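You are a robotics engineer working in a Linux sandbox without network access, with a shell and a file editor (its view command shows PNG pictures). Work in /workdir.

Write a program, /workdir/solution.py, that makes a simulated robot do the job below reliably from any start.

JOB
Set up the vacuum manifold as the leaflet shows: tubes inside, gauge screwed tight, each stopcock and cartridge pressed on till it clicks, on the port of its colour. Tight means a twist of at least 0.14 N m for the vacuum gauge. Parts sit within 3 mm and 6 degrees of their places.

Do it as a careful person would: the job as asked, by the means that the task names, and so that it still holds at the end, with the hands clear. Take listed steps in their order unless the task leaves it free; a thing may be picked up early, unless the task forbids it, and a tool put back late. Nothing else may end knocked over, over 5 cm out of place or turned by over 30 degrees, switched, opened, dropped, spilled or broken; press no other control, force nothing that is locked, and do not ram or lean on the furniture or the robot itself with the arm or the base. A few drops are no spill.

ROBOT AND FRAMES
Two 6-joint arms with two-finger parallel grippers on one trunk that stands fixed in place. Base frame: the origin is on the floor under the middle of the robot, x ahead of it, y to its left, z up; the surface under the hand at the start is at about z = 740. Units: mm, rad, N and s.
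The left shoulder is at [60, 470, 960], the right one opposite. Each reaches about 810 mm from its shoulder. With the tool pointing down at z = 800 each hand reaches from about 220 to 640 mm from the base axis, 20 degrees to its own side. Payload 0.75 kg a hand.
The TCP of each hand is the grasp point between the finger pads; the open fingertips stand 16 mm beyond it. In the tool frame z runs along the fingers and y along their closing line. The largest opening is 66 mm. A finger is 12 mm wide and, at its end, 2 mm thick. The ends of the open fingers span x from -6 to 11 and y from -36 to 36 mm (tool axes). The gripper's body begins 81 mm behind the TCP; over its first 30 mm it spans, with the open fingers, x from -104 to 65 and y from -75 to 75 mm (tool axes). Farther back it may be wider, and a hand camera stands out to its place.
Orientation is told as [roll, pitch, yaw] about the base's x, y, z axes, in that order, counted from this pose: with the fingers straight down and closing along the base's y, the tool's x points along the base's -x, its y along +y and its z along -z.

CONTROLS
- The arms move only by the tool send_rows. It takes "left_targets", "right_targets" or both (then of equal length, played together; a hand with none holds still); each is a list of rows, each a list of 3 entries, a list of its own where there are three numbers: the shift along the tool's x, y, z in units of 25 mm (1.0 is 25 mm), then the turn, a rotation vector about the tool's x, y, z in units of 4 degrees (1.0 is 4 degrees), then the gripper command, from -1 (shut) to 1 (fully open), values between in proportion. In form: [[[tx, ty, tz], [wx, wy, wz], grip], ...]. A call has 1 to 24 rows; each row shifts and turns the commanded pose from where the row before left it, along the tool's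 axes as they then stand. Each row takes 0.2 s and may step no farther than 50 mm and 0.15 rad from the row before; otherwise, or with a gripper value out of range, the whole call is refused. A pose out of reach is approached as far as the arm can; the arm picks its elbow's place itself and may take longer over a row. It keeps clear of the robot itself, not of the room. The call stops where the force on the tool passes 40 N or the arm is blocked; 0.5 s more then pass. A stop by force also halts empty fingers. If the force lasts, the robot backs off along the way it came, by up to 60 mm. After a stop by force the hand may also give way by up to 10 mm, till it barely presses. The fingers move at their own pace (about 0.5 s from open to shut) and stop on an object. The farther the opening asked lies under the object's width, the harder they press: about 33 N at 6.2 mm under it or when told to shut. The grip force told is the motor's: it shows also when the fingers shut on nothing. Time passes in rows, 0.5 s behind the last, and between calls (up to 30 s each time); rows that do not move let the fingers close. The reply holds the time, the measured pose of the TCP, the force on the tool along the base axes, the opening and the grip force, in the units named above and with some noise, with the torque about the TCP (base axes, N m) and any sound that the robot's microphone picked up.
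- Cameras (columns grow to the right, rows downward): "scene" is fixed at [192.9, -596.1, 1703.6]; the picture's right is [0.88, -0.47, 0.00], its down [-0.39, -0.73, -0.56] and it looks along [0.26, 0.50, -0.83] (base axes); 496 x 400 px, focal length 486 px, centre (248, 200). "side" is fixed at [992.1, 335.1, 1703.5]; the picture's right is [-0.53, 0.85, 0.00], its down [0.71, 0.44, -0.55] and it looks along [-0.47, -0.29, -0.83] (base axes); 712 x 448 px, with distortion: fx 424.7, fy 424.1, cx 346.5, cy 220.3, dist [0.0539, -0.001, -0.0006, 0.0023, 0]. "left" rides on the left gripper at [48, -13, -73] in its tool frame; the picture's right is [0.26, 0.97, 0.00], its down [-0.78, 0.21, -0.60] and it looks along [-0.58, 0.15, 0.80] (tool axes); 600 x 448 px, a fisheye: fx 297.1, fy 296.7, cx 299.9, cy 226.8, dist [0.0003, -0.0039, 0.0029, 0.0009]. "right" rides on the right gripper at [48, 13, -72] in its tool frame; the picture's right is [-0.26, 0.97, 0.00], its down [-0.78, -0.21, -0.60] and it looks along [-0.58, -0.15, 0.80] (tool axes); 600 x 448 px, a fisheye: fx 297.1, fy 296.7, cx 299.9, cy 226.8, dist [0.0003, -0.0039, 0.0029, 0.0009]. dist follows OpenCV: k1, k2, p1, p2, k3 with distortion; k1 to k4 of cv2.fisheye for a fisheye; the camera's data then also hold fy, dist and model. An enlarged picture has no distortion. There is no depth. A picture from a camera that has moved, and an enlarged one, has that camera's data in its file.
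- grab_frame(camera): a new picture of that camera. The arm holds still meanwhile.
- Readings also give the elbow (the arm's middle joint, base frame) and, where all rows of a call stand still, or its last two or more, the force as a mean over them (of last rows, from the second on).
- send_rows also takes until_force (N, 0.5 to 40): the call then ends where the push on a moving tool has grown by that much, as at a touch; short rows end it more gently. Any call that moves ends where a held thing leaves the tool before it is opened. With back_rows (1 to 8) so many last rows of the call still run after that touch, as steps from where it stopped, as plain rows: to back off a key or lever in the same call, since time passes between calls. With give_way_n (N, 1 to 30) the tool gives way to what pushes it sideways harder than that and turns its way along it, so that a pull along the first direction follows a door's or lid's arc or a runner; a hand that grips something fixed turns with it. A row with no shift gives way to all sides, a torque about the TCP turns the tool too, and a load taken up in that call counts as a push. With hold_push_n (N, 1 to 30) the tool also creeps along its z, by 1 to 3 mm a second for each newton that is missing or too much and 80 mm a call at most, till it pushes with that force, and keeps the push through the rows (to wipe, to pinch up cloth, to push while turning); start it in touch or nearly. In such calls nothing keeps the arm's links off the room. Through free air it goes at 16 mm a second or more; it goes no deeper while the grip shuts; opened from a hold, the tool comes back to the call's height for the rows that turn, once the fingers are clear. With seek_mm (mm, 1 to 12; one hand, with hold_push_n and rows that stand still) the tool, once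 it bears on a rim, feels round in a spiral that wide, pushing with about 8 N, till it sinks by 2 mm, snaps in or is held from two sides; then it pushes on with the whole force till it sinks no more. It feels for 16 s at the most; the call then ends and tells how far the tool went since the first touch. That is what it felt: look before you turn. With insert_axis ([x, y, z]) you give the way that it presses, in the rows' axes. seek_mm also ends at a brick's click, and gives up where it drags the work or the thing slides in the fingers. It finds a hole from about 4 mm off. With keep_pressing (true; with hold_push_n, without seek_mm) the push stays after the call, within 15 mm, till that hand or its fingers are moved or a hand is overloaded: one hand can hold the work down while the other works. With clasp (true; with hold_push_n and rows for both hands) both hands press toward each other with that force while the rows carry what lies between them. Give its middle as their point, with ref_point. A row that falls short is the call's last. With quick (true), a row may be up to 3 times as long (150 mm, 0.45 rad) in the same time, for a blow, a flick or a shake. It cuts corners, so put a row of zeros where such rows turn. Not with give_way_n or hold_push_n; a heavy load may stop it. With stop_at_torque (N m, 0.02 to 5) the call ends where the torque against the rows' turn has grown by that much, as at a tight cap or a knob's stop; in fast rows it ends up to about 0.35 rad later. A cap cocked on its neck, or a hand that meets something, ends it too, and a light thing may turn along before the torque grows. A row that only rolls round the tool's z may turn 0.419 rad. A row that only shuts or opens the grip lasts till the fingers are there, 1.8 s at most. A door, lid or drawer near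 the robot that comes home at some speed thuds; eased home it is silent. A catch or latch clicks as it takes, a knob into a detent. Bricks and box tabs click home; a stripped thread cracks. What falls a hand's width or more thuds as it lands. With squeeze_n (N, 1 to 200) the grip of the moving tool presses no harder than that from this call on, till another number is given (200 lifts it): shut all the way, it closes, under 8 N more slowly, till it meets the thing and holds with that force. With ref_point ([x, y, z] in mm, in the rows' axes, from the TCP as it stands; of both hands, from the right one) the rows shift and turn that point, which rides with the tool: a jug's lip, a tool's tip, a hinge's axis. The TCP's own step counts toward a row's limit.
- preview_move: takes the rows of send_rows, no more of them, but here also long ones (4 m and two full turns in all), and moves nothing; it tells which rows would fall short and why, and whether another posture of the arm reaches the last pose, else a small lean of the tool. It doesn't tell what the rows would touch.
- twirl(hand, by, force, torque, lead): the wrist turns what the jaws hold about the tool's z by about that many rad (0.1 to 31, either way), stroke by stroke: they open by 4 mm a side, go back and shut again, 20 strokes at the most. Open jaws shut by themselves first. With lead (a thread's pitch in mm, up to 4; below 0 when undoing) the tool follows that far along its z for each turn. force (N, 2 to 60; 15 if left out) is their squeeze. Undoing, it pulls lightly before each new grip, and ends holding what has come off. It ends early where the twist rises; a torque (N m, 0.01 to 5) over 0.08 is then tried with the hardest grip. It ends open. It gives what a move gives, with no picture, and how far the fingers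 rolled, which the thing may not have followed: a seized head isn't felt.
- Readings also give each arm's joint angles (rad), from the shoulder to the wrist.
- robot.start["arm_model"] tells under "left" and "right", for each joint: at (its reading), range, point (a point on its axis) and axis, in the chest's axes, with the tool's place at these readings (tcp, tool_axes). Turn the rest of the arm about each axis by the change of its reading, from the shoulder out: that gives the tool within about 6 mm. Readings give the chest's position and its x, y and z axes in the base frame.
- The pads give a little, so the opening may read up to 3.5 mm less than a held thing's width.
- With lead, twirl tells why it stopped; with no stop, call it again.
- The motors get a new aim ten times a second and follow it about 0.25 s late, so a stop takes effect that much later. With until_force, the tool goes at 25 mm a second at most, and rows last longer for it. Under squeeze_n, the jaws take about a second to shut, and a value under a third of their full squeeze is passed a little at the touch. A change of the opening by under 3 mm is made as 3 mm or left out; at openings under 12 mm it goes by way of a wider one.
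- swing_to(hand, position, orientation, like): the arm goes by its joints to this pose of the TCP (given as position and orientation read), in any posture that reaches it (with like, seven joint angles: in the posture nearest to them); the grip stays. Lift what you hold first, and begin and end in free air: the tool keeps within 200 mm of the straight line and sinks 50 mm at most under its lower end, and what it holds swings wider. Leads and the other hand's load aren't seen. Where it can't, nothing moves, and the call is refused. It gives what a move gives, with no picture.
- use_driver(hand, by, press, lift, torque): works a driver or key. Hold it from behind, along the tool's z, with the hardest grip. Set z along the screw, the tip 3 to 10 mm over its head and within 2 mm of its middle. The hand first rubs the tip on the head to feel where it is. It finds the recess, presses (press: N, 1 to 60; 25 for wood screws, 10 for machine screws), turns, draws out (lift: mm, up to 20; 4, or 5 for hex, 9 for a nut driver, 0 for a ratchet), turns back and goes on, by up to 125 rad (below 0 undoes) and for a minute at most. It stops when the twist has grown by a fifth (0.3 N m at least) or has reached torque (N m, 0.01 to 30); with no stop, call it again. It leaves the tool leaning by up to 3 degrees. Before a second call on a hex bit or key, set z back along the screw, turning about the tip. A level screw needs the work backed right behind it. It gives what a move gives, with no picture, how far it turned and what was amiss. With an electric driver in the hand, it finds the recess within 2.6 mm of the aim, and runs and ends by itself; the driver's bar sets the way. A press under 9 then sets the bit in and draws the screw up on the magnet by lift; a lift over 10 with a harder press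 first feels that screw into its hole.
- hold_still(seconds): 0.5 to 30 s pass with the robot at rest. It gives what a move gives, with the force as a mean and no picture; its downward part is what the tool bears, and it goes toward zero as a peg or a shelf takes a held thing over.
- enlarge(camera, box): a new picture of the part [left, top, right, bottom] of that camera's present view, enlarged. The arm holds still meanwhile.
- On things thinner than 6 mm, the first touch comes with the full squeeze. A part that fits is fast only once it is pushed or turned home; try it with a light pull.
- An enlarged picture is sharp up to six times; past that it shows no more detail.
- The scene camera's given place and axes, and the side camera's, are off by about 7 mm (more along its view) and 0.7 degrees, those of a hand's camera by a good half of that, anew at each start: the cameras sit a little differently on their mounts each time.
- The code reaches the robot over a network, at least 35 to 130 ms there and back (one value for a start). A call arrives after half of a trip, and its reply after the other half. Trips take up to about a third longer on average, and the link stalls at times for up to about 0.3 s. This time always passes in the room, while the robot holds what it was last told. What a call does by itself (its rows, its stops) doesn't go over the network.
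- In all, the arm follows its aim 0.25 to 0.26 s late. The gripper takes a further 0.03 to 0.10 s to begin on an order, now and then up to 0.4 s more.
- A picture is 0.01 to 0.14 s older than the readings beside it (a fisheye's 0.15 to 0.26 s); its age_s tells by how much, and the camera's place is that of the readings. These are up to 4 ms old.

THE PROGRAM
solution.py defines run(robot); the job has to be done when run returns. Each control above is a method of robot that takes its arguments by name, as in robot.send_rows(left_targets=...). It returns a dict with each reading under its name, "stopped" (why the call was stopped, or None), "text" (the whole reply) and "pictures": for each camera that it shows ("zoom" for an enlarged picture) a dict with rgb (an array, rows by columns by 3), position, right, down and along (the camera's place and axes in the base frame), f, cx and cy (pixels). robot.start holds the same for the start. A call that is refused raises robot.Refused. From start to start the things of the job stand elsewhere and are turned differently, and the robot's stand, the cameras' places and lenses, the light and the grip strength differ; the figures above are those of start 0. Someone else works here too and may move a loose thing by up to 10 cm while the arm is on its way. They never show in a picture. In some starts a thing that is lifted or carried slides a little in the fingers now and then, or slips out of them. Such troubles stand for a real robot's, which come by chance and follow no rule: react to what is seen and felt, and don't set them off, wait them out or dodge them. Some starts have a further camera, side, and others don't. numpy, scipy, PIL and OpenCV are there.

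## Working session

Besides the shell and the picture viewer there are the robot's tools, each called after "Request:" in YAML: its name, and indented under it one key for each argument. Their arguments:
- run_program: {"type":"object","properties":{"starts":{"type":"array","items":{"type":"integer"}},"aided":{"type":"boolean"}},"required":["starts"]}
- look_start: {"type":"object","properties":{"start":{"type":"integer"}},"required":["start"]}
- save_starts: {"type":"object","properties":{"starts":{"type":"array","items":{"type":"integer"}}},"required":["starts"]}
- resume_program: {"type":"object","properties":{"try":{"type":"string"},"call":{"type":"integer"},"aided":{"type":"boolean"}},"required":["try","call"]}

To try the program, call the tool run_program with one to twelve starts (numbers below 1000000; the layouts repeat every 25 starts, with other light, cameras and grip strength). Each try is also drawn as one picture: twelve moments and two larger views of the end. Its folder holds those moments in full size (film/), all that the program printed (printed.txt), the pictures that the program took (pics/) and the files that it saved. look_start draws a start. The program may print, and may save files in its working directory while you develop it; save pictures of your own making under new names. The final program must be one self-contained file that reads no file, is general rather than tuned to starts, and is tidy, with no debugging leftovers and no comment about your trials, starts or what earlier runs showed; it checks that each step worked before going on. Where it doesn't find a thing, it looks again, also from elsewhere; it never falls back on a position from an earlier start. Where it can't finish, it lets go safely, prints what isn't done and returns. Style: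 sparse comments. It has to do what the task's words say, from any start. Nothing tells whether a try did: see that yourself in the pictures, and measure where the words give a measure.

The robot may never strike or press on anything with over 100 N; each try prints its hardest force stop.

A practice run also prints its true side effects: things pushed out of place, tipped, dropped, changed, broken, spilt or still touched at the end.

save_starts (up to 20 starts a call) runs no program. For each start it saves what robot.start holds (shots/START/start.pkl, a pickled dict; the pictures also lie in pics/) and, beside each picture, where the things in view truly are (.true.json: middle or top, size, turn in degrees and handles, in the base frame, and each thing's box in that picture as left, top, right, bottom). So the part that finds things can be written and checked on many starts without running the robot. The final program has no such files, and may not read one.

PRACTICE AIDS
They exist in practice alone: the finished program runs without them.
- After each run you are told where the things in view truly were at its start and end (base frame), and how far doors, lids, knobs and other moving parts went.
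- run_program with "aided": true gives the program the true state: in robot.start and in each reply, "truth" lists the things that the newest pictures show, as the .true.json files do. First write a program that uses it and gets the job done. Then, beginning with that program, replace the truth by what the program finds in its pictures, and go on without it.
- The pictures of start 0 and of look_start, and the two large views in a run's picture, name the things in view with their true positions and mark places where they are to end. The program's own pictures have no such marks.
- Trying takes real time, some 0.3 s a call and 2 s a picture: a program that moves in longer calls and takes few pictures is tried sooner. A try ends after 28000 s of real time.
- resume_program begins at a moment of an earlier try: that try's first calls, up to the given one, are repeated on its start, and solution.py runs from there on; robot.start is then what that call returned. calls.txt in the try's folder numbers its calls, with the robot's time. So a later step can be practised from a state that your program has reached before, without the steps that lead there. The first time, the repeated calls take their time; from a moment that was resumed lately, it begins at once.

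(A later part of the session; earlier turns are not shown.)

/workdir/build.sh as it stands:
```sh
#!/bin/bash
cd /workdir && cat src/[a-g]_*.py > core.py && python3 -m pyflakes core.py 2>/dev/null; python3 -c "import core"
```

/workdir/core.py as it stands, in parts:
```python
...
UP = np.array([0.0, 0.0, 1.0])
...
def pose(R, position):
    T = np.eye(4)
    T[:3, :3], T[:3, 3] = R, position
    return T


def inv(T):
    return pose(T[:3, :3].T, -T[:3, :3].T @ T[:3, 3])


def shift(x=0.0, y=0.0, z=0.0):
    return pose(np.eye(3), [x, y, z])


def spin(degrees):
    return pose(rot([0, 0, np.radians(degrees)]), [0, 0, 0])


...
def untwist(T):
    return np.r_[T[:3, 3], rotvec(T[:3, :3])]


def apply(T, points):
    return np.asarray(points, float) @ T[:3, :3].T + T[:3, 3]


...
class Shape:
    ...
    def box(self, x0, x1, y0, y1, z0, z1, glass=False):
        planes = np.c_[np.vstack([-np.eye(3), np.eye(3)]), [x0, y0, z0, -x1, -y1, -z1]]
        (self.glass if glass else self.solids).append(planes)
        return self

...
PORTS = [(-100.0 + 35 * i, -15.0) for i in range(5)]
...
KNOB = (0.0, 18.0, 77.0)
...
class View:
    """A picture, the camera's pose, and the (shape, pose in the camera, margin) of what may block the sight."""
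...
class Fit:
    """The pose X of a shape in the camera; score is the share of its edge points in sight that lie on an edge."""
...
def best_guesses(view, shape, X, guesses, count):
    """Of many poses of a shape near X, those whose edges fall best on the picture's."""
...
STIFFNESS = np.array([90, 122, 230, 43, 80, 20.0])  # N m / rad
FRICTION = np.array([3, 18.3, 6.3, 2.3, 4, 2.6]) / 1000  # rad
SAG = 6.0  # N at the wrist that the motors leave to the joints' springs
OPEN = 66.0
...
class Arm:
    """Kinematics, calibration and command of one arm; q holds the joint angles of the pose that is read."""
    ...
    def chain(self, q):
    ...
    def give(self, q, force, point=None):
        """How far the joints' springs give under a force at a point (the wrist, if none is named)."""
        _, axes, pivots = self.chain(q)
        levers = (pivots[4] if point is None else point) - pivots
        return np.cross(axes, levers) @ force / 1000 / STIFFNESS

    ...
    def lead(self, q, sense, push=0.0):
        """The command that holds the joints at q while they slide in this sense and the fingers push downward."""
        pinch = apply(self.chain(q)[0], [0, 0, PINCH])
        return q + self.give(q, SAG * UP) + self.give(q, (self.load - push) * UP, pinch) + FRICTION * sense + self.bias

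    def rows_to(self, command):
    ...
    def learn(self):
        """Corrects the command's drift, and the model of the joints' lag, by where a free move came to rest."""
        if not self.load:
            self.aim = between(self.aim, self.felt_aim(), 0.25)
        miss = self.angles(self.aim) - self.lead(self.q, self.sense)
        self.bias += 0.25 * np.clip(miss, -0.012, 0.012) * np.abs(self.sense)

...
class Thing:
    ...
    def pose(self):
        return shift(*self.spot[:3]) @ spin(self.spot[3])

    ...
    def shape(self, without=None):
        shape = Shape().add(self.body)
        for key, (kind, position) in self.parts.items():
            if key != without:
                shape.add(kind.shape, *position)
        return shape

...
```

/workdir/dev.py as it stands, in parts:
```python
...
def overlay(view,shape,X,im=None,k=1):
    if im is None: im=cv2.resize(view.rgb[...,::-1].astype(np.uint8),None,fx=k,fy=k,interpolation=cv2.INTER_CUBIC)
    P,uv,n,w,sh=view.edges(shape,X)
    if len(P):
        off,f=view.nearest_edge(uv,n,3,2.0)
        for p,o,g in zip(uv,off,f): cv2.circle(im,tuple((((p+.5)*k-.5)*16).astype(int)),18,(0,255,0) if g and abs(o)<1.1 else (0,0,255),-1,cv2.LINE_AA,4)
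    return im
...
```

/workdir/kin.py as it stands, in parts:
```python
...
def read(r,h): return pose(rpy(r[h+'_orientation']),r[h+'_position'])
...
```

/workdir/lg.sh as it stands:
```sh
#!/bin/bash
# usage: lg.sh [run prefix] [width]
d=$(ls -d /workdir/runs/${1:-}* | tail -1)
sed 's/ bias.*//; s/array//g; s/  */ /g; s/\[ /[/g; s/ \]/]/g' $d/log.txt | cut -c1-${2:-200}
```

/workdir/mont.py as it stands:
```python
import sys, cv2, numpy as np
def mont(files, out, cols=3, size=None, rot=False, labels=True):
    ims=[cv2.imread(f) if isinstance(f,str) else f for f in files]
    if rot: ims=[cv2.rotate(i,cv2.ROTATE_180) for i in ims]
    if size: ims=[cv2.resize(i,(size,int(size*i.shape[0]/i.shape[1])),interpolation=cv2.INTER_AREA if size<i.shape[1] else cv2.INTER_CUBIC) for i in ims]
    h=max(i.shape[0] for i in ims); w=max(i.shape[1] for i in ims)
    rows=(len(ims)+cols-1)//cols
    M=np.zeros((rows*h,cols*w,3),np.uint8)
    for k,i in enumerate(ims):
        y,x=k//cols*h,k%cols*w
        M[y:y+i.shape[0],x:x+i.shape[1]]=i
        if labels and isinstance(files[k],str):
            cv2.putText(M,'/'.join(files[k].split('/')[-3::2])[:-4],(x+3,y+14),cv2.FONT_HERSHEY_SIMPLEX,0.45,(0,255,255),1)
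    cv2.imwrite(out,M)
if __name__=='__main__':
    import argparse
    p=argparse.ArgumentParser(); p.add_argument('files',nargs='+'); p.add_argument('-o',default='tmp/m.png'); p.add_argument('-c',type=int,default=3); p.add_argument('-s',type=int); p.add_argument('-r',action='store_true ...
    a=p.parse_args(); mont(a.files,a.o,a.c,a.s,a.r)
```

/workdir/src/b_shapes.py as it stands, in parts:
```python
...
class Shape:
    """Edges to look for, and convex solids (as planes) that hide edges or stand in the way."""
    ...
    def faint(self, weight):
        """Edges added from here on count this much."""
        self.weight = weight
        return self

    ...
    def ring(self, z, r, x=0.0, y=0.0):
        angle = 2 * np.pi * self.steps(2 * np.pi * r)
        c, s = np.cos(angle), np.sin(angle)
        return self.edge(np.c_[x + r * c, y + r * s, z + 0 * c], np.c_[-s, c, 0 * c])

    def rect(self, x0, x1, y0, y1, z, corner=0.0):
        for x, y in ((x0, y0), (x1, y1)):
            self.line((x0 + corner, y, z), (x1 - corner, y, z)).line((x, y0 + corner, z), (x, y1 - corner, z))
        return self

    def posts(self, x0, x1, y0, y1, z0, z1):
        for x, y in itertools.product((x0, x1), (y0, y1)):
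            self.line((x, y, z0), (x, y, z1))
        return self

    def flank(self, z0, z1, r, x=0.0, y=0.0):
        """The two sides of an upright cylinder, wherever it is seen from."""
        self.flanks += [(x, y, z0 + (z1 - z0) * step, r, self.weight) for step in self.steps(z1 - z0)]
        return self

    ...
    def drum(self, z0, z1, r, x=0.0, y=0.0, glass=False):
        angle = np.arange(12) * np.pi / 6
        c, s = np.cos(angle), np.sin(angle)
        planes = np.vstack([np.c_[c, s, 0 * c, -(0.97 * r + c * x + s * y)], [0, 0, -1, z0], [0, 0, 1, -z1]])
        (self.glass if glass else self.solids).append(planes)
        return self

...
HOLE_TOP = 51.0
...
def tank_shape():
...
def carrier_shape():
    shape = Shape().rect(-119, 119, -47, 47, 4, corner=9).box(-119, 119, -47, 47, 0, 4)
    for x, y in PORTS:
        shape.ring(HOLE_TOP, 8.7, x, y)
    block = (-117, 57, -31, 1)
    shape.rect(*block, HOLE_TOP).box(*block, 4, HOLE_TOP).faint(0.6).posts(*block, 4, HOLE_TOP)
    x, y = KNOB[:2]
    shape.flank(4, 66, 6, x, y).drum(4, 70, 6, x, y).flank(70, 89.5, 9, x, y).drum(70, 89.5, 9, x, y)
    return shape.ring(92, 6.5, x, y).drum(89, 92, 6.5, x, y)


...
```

View /workdir/tmp/a.png

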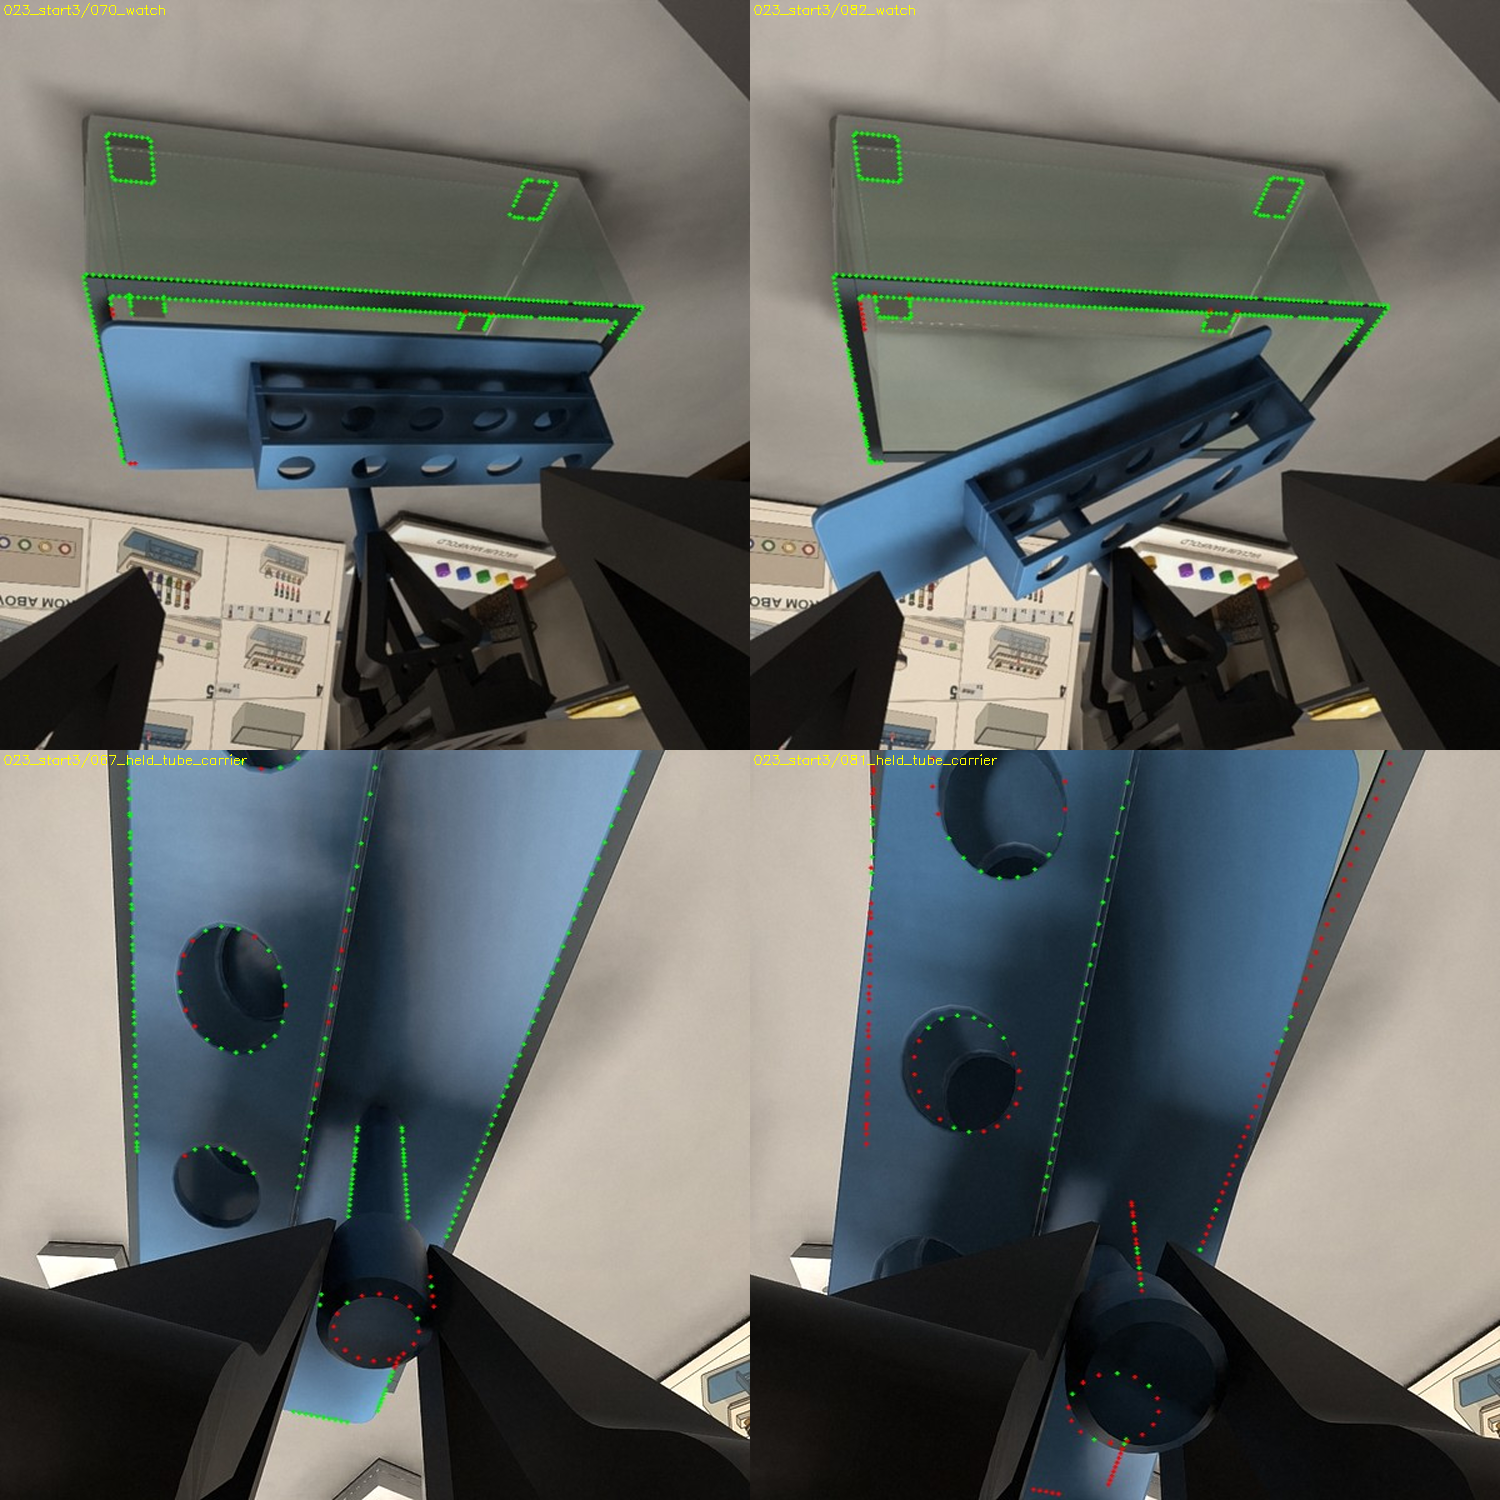

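```bash
cd /workdir; ls runs/023_start3/pics | sed -n 41,80p | tr '\n' ' '; grep -n "enlarge" runs/023_start3/calls.txt | sed -n 15,24p | cut -c1-150; cat runs/023_start3/pics/071_zoom.json; ls tmp | head -50
```

```text
055_zoom.json 055_zoom.png 058_zoom.json 058_zoom.png 071_zoom.json 071_zoom.png 075_zoom.json 075_zoom.png 079_zoom.json 079_zoom.png 082_zoom.json 082_zoom.png 087_zoom.json 087_zoom.png 088_zoom.json 088_zoom.png 091_zoom.json 091_zoom.png 104_zoom.json 104_zoom.png 105_zoom.json 105_zoom.png 111_zoom.json 111_zoom.png 120_zoom.json 120_zoom.png 121_zoom.json 121_zoom.png 125_zoom.json 125_zoom.png 135_zoom.json 135_zoom.png 136_zoom.json 136_zoom.png 144_zoom.json 144_zoom.png 57:57 130.7 s enlarge
60:60 134.7 s enlarge
63:63 138.8 s enlarge
67:67 150.6 s enlarge
68:68 150.7 s enlarge
70:70 152.4 s enlarge
81:81 177.1 s enlarge
82:82 177.4 s enlarge
87:87 182.7 s enlarge
95:95 202.2 s enlarge
{"position": [256.5, -0.3, 1048.1], "right": [-0.2534, 0.9665, -0.0411], "down": [0.8021, 0.2337, 0.5496], "along": [0.5408, 0.1063, -0.8345], "f": 304.7, "cx": 313.6, "cy": 381.1, "age_s": 0.228}a.png
b.png
ba0.png
ba1.png
ba2.png
ba3.png
ba4.png
ba5.png
c.png
fr.py
fr2.py
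fr3.py
fr4.py
h.py
init.pkl
lever.py
obs.pkl
src_v1
```

```bash
cd /workdir; cat > tmp/carr.py <<'E'
import sys; sys.path.insert(0,'/workdir')
from dev import *
import json
def load(f):
    p=json.load(open(f+'.json')); p['rgb']=cv2.imread(f+'.png')[...,::-1]
    return View(p,pose(np.c_[p['right'],p['down'],p['along']],p['position']))
v=load('runs/023_start3/pics/091_zoom')
print(v.size,v.focal)
tank=tank_shape()
X=inv(v.camera)@shift(350.8,21.8,740.3)@spin(-70.3)
best=None
import itertools
gs=[X@shift(x,y)@spin(a) for x in range(-30,31,3) for y in range(-30,31,3) for a in (-3,0,3)]
f=max([Fit(v,tank,g,(15,.06)) for g in best_guesses(v,tank,X,gs,6)],key=lambda f:f.score); print(f.score)
def carrier2(mid=26,th=2.5,wall=3):
    s=Shape().rect(-119,119,-47,47,4,corner=9).box(-119,119,-47,47,0,4).faint(.5).rect(-119,119,-47,47,0,corner=9).faint(1)
    for x,y in PORTS: s.ring(51,8.7,x,y)
    s.rect(-117,57,-31,1,51).box(-117,57,-31,1,51-th,51)
    s.rect(-117,57,-31,1,mid).box(-117,57,-31,1,mid-th,mid)
    s.posts(-117,57,-31,1,4,51).box(-117,-117+wall,-31,1,4,51).box(57-wall,57,-31,1,4,51)
    x,y=KNOB[:2]
    s.flank(4,66,6,x,y).drum(4,70,6,x,y)
    return s
c=carrier2()
g=Fit(v,c,f.X@shift(0,0,122),(3,.01)); print(g.score,untwist(inv(f.X)@g.X)*[1,1,1,57,57,57])
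k=3
im=overlay(v,c,g.X,k=k)
raw=cv2.resize((255*(v.rgb[...,::-1]/255)**.55).astype(np.uint8),None,fx=k,fy=k,interpolation=cv2.INTER_CUBIC)
h=im.shape[0]
cv2.imwrite('tmp/a.png',np.vstack([im[int(.38*h):int(.72*h)],raw[int(.38*h):int(.72*h)]]))
E
python3 tmp/carr.py
```

```text
[600 600] [467.9 467.9]
0.5828111011638317
0.2128205128205128 [  1.   -1.7 120.4  -0.3   0.   -0. ]
```

View /workdir/tmp/a.png

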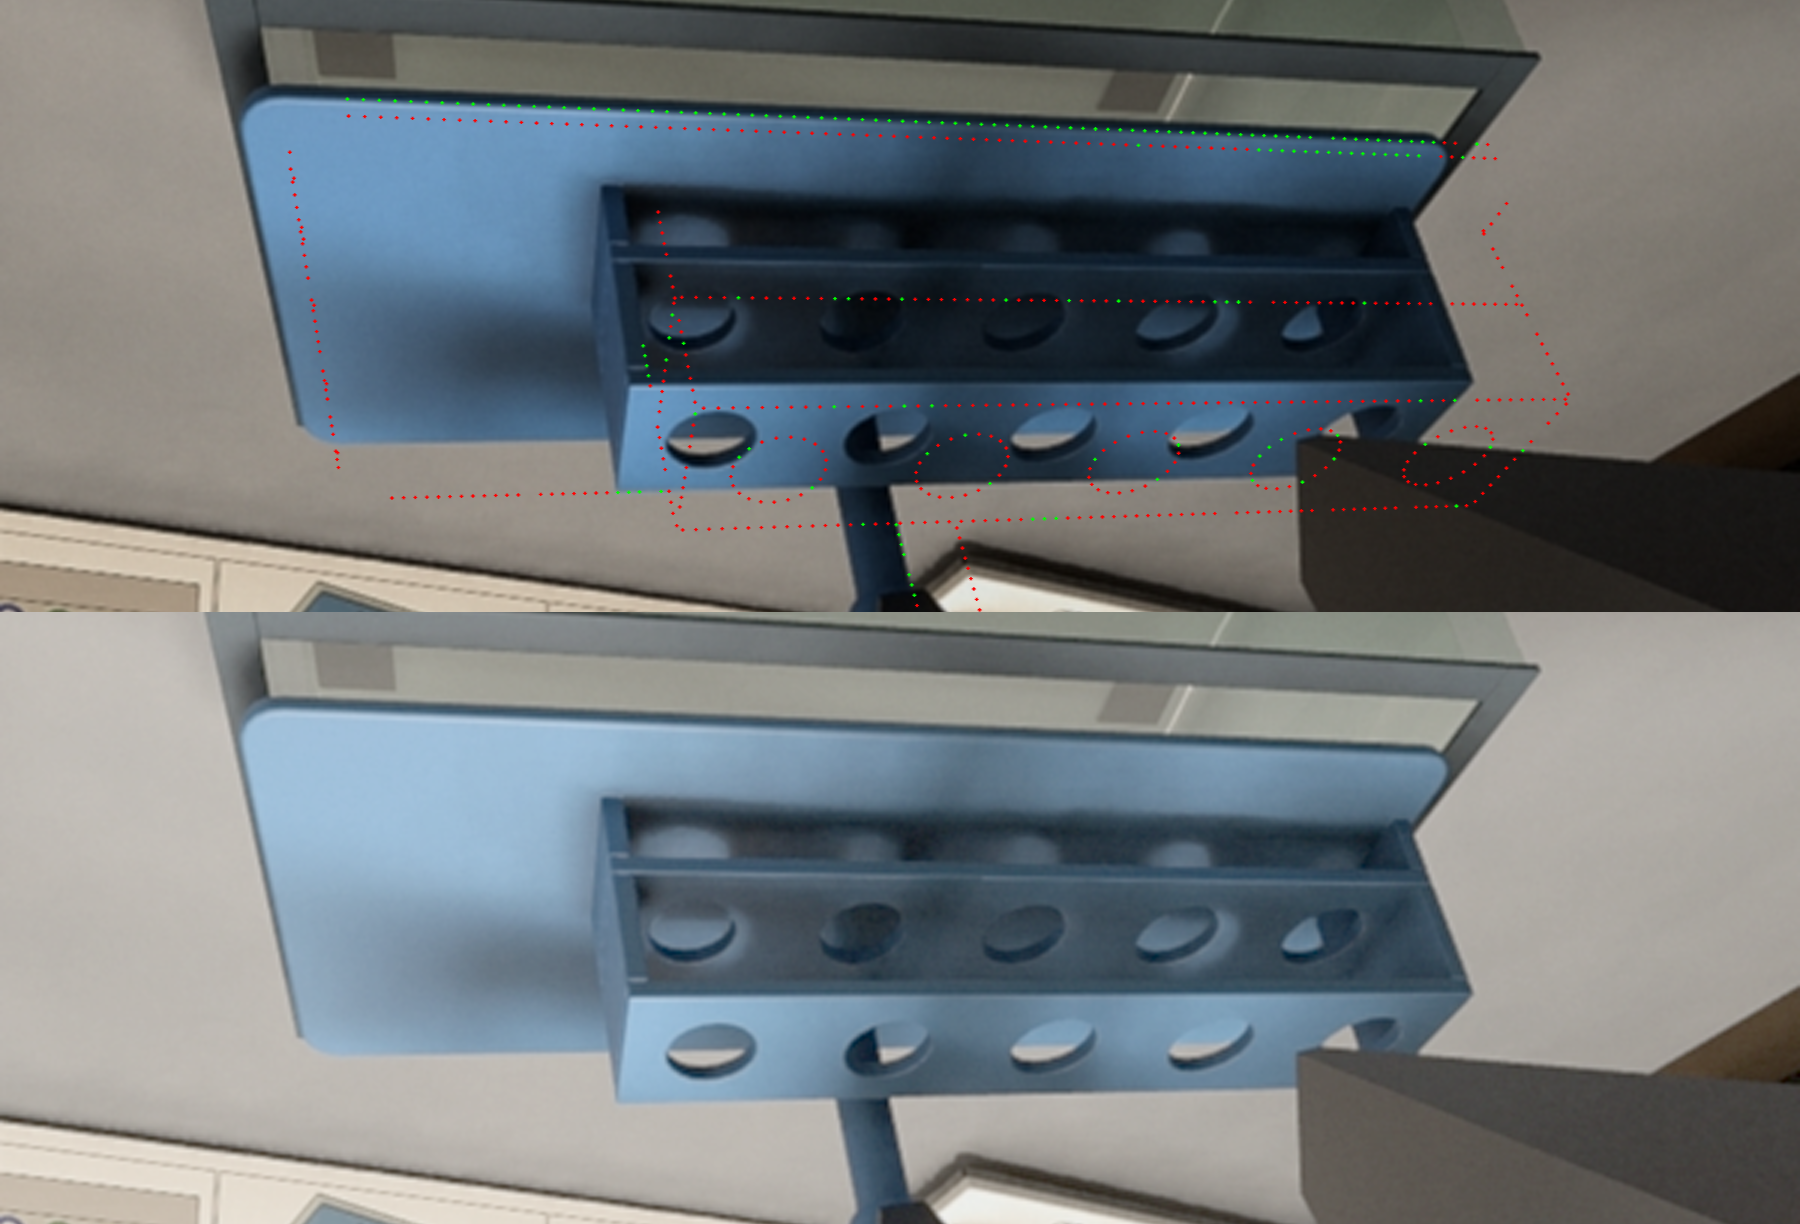

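```bash
cd /workdir; cat >> tmp/carr.py <<'E'
X0=g.X
gs=[X0@shift(x,y,z)@spin(a) for x in range(-24,25,3) for y in range(-24,25,3) for z in range(-12,13,4) for a in (-3,0,3)]
c=carrier2(mid=21)
g=max([Fit(v,c,h_,(15,.06)) for h_ in best_guesses(v,c,X0,gs,6)],key=lambda f:f.score); print(g.score)
for mid in range(16,28):
    h_=Fit(v,carrier2(mid),g.X,(3,.01)); print(mid,round(h_.score,3),untwist(inv(g.X)@h_.X)*[1,1,1,57,57,57])
im=overlay(v,c,g.X,k=k)
cv2.imwrite('tmp/a.png',im[int(.38*h):int(.72*h)])
E
python3 tmp/carr.py
```

```text
[600 600] [467.9 467.9]
0.5828111011638317
0.2128205128205128 [  1.   -1.7 120.4  -0.3   0.   -0. ]
0.768370607028754
16 0.731 [ 0.1 -0.1 -0.  -0.1 -0.   0. ]
17 0.712 [ 0.1 -0.1 -0.  -0.1 -0.   0. ]
18 0.725 [ 0.  -0.  -0.  -0.1 -0.   0. ]
19 0.818 [ 0.  -0.  -0.1 -0.1 -0.   0. ]
20 0.763 [ 0.1 -0.2 -0.  -0.1 -0.1  0. ]
21 0.766 [-0. -0. -0. -0. -0.  0.]
22 0.848 [ 0.  -0.1 -0.1 -0.2 -0.1  0. ]
23 0.792 [ 0.1 -0.2 -0.  -0.1 -0.1  0. ]
24 0.871 [ 0.  -0.  -0.1 -0.1 -0.   0. ]
25 0.841 [ 0.1 -0.2 -0.  -0.1 -0.1  0. ]
26 0.78 [ 0.  -0.1 -0.  -0.1 -0.   0. ]
27 0.769 [ 0.  -0.1 -0.  -0.1 -0.   0. ]
```

View /workdir/tmp/a.png

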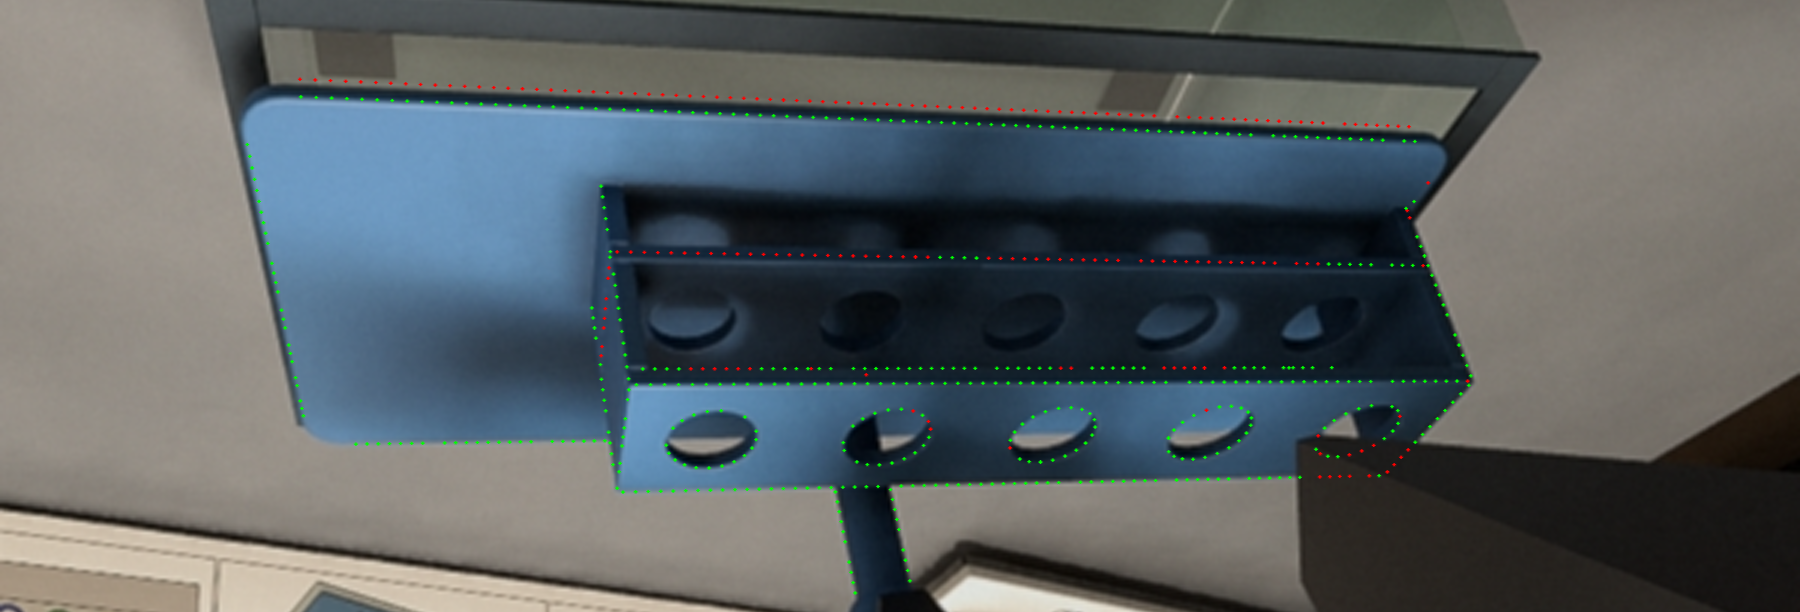

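```bash
cd /workdir; ls runs/023_start4/ov | grep -n watch | tr '\n' ' '; ./lg.sh 023_start4 200 | sed -n '/===== put_lid/,/===== put_gauge/p' | head -60
```

```text
33:076_watch.jpg 35:080_watch.jpg 77:228_watch.jpg 79:231_watch.jpg 82:238_watch.jpg 84:241_watch.jpg 87:248_watch.jpg 89:250_watch.jpg [210] ===== put_lid
[211] travel left [607.5 350.7 821.2] miss [-1.7 1.8 -1.8] 0.5 deg gap 66.0 str 558 q5 1.26
[212] measure left lid (([622.9, 346. , 740.8]), -88.6, 'lean 0.2') sc 0.91 sh 0.87 n 483 d [-0.4 0.1 0.6] [0.2 -0.1 0.1] 0.2s
[213] slide left [607.4 350.8 817.6] miss [0. 0.6 -1.] 0.4 deg gap 46.0 str 556 q5 1.26
[214] slide left [607.4 350.8 781.6] miss [-0.4 1.1 -1.6] 0.1 deg gap 45.6 str 554 q5 1.18
[215] measure left lid (([622.9, 345.7, 740.7]), -88.6, 'lean 0.2') sc 0.88 sh 0.72 n 352 d [0.3 0.2 0.3] [0.2 -0.1 0.] 0.2s
[216] slide left [607.5 350.5 781.4] miss [1.2 1.3 -0.2] 0.3 deg gap 46.0 str 554 q5 1.17
[217] slide left [607.5 350.5 781.4] miss [0.8 1.1 -0.1] 0.2 deg gap 46.0 str 554 q5 1.18
[218] slide left [607.5 350.5 781.4] miss [0.1 1.2 -0.8] 0.1 deg gap 46.0 str 554 q5 1.17
[219] slide left [607.5 350.5 781.4] miss [0.6 0.2 1.9] 0.2 deg gap 46.0 str 554 q5 1.19
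[220] jaws [('left', 0.0, 29.6, 25.6, ([608. , 350.5, 783.5]))]
[221] slide left [608. 350.5 823.5] miss [-0.2 0.3 -2.] 0.3 deg gap 29.6 str 558 q5 1.27
[222] inspect lid True sc 0.86 sh 0.68 n 327 pinch [0.3 -0. 13.9] tip d [0. -0.1 -0.1] rot [0.1 0.1 -0.1] lean 0.2 gap 29.6 0.0s
[224] travel right [203.9 -113.8 1036.6] miss [-0.2 -1.5 2.6] 0.5 deg gap 65.6 str 373 q5 0.87
[226] travel left [313.5 22.3 904.1] miss [0.3 -1.5 5.2] 0.6 deg gap 29.6 str 503 q5 1.11
[227] inspect lid True sc 0.87 sh 0.68 n 328 pinch [0.3 -0. 13.9] tip d [-0.1 0. -0.] rot [0. -0.1 0.1] lean 0.7 gap 29.6 0.0s
[228] measure right tank (([330.5, 22.2, 739.7]), -74.6, 'lean 0.6') sc 0.97 sh 0.37 n 231 d [-0.5 1.3 -0.7] [0.7 0. 0.2] 0.1s
[228] watch held sc 0.86 n 343 (([2. , -1.4, 125.7, -0.4, -0.6, -0.1]), 'vs tank', ([0.1, 1. , 0.6, 0. , 0. , 0.1]))
[229] slide left [314.6 22.7 896.6] miss [-0.1 -1.1 4.1] 0.4 deg gap 29.6 str 501 q5 1.09
[230] slide left [314.6 22.7 896.6] miss [0.2 -0.6 2.4] 0.1 deg gap 29.6 str 501 q5 1.09
[231] measure right tank (([329.9, 22.4, 740.]), -74.6, 'lean 0.6') sc 0.99 sh 0.35 n 225 d [-0.7 0.7 -0.2] [0.7 0. 0.1] 0.1s
[231] watch held sc 0.85 n 348 (([0.7, 0.1, 115.2, -0. , -0. , 0.]), 'vs tank', ([0.1, 0.9, 0.9, 0. , 0. , 0.1]))
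[232] slide left [314.4 22.8 894.8] miss [-0.1 -0.7 1.8] 0.2 deg gap 29.6 str 501 q5 1.08
[233] lower to 2.0 push 0 got [1.3 -0.2 8.9] [-0. -0.4 -0.] F [-2.6 6.4 -0.5] gap 29.6
[234] lower to 28.0 push 0 got [-0. -0.8 24.1] [-0.3 0.2 -0.1] F [5.4 -8.5 -5.2] gap 29.6
[235] travel right [204. -113.4 1036.3] miss [-0.5 -1.3 -3.6] 0.6 deg gap 65.6 str 372 q5 0.87
[236] travel left [313.5 22.6 903.9] miss [-0.6 0.8 -1.7] 0.4 deg gap 29.6 str 503 q5 1.11
[237] inspect lid True sc 0.85 sh 0.68 n 329 pinch [0.3 -0.1 13.9] tip d [-0.3 0. -0.] rot [-0.1 -0.6 -0.] lean 0.4 gap 29.6 0.0s
[238] measure right tank (([330.1, 22.3, 739.6]), -74.6, 'lean 0.6') sc 0.98 sh 0.36 n 229 d [-0.4 0.8 -0.5] [0.6 0.2 0.1] 0.1s
[238] watch held sc 0.85 n 323 (([-0.7, -1.5, 118.9, -0.2, -0.3, -0.2]), 'vs tank', ([-0.1, 0.9, 0.5, 0. , 0. , 0.1]))
[239] slide left [314.5 22.9 896.2] miss [-0.4 -1.2 2.6] 0.5 deg gap 29.6 str 503 q5 1.10
[240] slide left [314.5 22.9 896.2] miss [0.2 -0.1 1.3] 0.3 deg gap 29.6 str 503 q5 1.10
[241] measure right tank (([330.4, 22.1, 740.]), -74.7, 'lean 0.6') sc 0.99 sh 0.34 n 220 d [0. 1.1 -0.1] [0.6 0. 0.] 0.1s
[241] watch held sc 0.86 n 344 (([-0.1, 0. , 113.8, -0. , -0.1, -0.2]), 'vs tank', ([0.4, 1. , 1. , 0. , 0. , 0.]))
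[242] slide left [314.7 22.5 894.7] miss [0.1 -0.6 1.5] 0.3 deg gap 29.6 str 503 q5 1.10
[243] lower to 2.0 push 0 got [1.1 -0.3 8.7] [-0. -0.4 -0.] F [1. -0.8 0.4] gap 29.6
[244] lower to 28.0 push 0 got [-0.5 -0.9 25.3] [-0.2 0.4 -0.2] F [-2.5 3.7 -7.1] gap 29.6
[245] travel right [204. -113.3 1036.2] miss [-0.1 -0.4 2.6] 0.5 deg gap 65.6 str 372 q5 0.87
[246] travel left [313.6 22.7 903.7] miss [0.3 -0. -2.2] 0.4 deg gap 29.6 str 505 q5 1.12
[247] inspect lid True sc 0.87 sh 0.68 n 338 pinch [0.2 -0.1 13.9] tip d [-0.5 0. 0.] rot [-0.1 -0.9 -0.] lean 0.6 gap 29.6 0.0s
[248] measure right tank (([329.6, 22.6, 739.8]), -74.7, 'lean 0.5') sc 0.98 sh 0.35 n 230 d [-0.7 0.4 -0.2] [0.5 0.1 0.] 0.1s
[248] watch held sc 0.87 n 352 (([-0. , -0.8, 118.2, -0.1, -0.6, -0.2]), 'vs tank', ([0.6, 1. , 0.7, 0. , 0. , 0.]))
[249] slide left [314.7 22.3 896.4] miss [0.2 0.1 1.4] 0.2 deg gap 29.6 str 507 q5 1.13
[250] measure right tank (([330.2, 22.1, 740.]), -74.8, 'lean 0.6') sc 0.99 sh 0.35 n 225 d [0.1 0.9 0.1] [0.6 0. 0.] 0.1s
[250] watch held sc 0.87 n 358 (([0.1, 0.2, 114. , -0. , -0.1, -0.1]), 'vs tank', ([0.5, 1. , 1.1, 0. , 0. , -0.]))
[251] slide left [314.7 22.4 894.8] miss [0.1 -0.1 -0.5] 0.1 deg gap 29.6 str 506 q5 1.12
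[252] lower to 2.0 push 0 got [0.5 -0.3 5.] [-0.1 -0.1 -0.] F [-3.7 7.4 -6.1] gap 29.6
[253] lower to -3 push 1.5 got [0.1 -0.6 0.2] [-0.1 0. -0.] F [-7.2 10.3 -5.4] gap 29.6
[254] jaws [('left', 0.0, 29.6, 26.2, ([314. , 22.6, 876.1]))]
[255] jaws [('left', 44, 43.6, 0.1, ([313.8, 22.6, 876.]))]
[256] slide left [313.8 22.6 926.] miss [-0.4 0.1 -4.5] 0.8 deg gap 43.6 str 515 q5 1.22
[257] travel left [291.9 15.8 1034.4] miss [2.1 -0.6 -2.2] 0.3 deg gap 65.6 str 578 q5 1.78
[258] measure left lid (([330.1, 22.2, 832.4]), -74.9, 'lean 0.1') sc 0.94 sh 0.97 n 643 d [-0.5 -0.2 0.4] [-0.1 0.1 -0.1] 0.2s
[259] travel left [330.1 423.2 990.2] miss [-0.8 0.5 -0.2] 0.3 deg gap 65.6 str 358 q5 1.33
[259] checkpoint put_lid
[259] ===== put_gauge
```

```bash
cd /workdir; ls runs/023_start4/pics | grep png | sed -n 60,85p | tr '\n' ' '; python3 mont.py runs/023_start4/ov/231_watch.jpg runs/023_start4/ov/227_held_lid.jpg -o tmp/a.png -c 2 -s 850
```

```text
214_zoom.png 215_zoom.png 225_zoom.png 228_zoom.png 234_zoom.png 238_zoom.png 239_zoom.png 241_zoom.png 242_zoom.png 250_zoom.png 253_zoom.png 260_zoom.png 266_zoom.png 267_zoom.png 270_zoom.png 276_zoom.png 277_zoom.png 280_zoom.png 287_zoom.png 288_zoom.png 290_zoom.png 298_zoom.png 302_zoom.png 305_zoom.png 308_zoom.png 312_zoom.png 
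```

View /workdir/tmp/a.png

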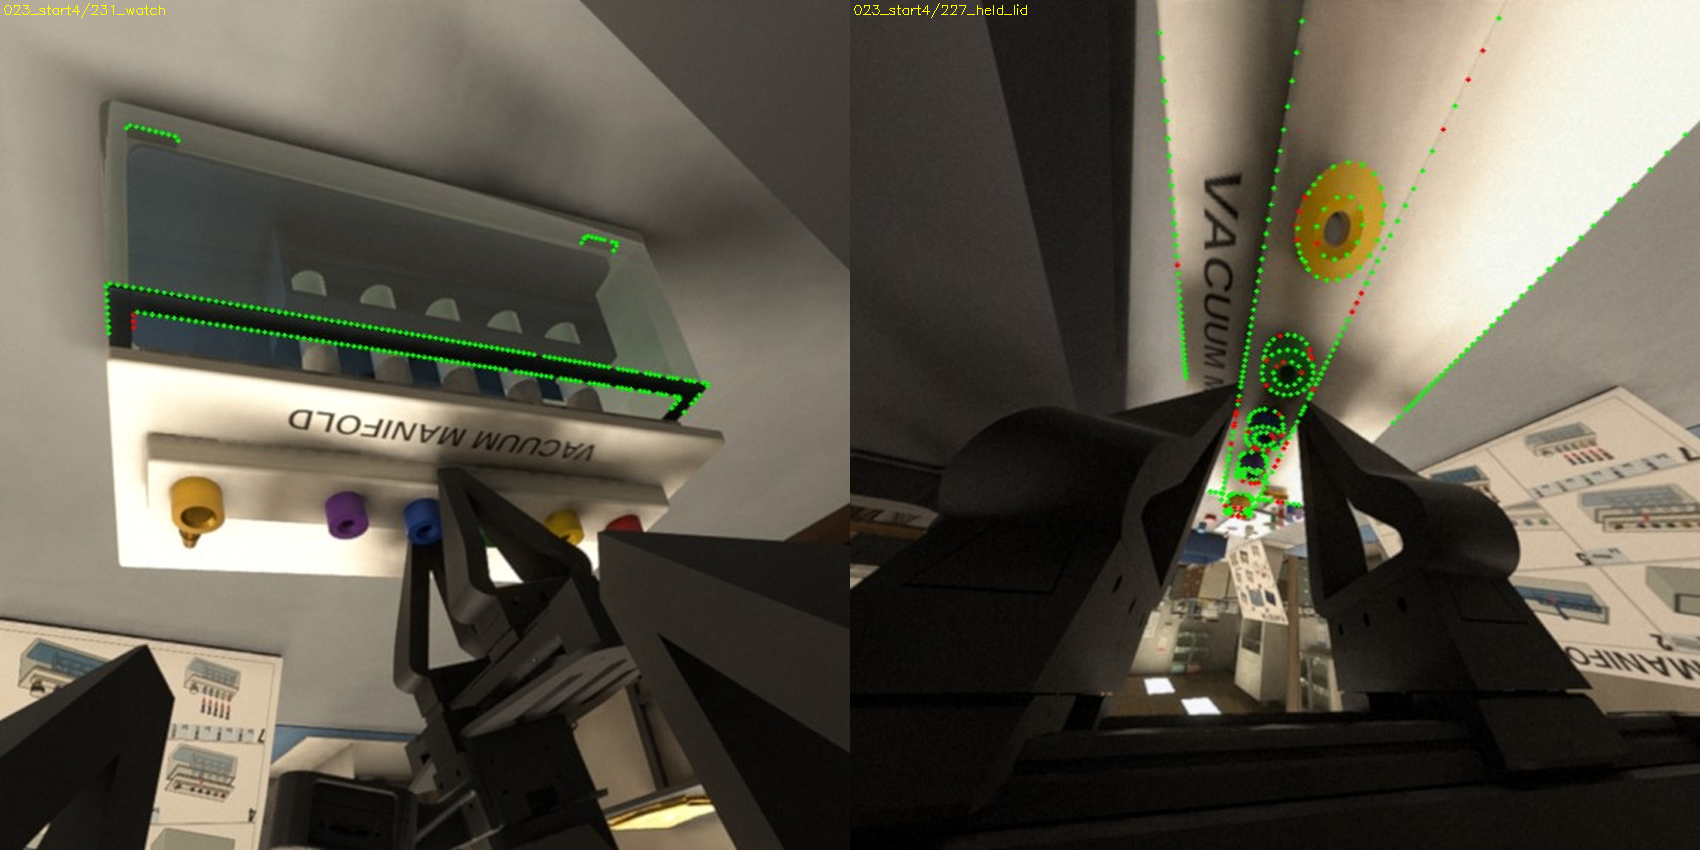

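```bash
cd /workdir; cp -r src tmp/src_v2; python3 - <<'E'
import re
def sub(f,a,b):
    s=open(f).read(); assert s.count(a)==1,(f,a,s.count(a)); open(f,'w').write(s.replace(a,b))
b='src/b_shapes.py'
sub(b,'''    shape.rect(*block, HOLE_TOP).box(*block, 4, HOLE_TOP).faint(0.6).posts(*block, 4, HOLE_TOP)
''','''    shape.rect(*block, HOLE_TOP).box(*block, 4, HOLE_TOP).faint(0.6).posts(*block, 4, HOLE_TOP)
    shape.faint(0.3).rect(*block, 24.3).rect(-119, 119, -47, 47, 1.8, corner=9).faint(0.6)
''')
d='src/d_arm.py'
sub(d,'''FRICTION = np.array([3, 18.3, 6.3, 2.3, 4, 2.6]) / 1000  # rad
''','''FRICTION = np.array([3.2, 2, 6.2, 2.3, 4.2, 2.6]) / 1000  # rad
SHOULDER_FRICTION = 36e-6  # rad more for each mm of reach
''')
sub(d,'''        return q + self.give(q, SAG * UP) + self.give(q, (self.load - push) * UP, pinch) + FRICTION * sense + self.bias
''','''        friction = FRICTION + np.eye(6)[1] * SHOULDER_FRICTION * np.hypot(*(pinch - self.shoulder)[:2])
        return q + self.give(q, SAG * UP) + self.give(q, (self.load - push) * UP, pinch) + friction * sense + self.bias
''')
E
cat > tmp/fr5.py <<'E'
import sys; sys.path.insert(0,'/workdir')
import numpy as np, glob, pickle
from core import *
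class R: start=pickle.load(open('shots/0/start.pkl','rb'))
arms={s:Arm(R,s) for s in('left','right')}
rows=[]
for f in glob.glob('runs/023_*/learn.txt'):
    for l in open(f):
        p=l.split(); v=np.array(p[1:],float); load,q,s,m=v[0],v[1:7],v[7:13],v[13:19]
        if s[1]==0: continue
        a=arms[p[0]]; T=a.chain(q)[0]
        rows.append((s[1],np.hypot(*(apply(T,[0,0,12])-a.shoulder)[:2]),np.hypot(*(apply(T,a.wrist)-a.shoulder)[:2]),m[1]*1000,load))
r=np.array(rows)
for k in (1,2):
    A=np.c_[np.ones(len(r)),r[:,k],r[:,0],r[:,0]*r[:,k]]
    c,*_=np.linalg.lstsq(A,r[:,3],rcond=None); print(k,c,np.std(A@c-r[:,3]),len(r))
E
./build.sh; python3 tmp/fr5.py
```

```text
1 [ 2.0863269  -0.01119946  5.58116977  0.026999  ] 5.007207246516728 302
2 [ 0.0209205  -0.00847313  1.09520423  0.03946825] 4.799944999830725 302
```

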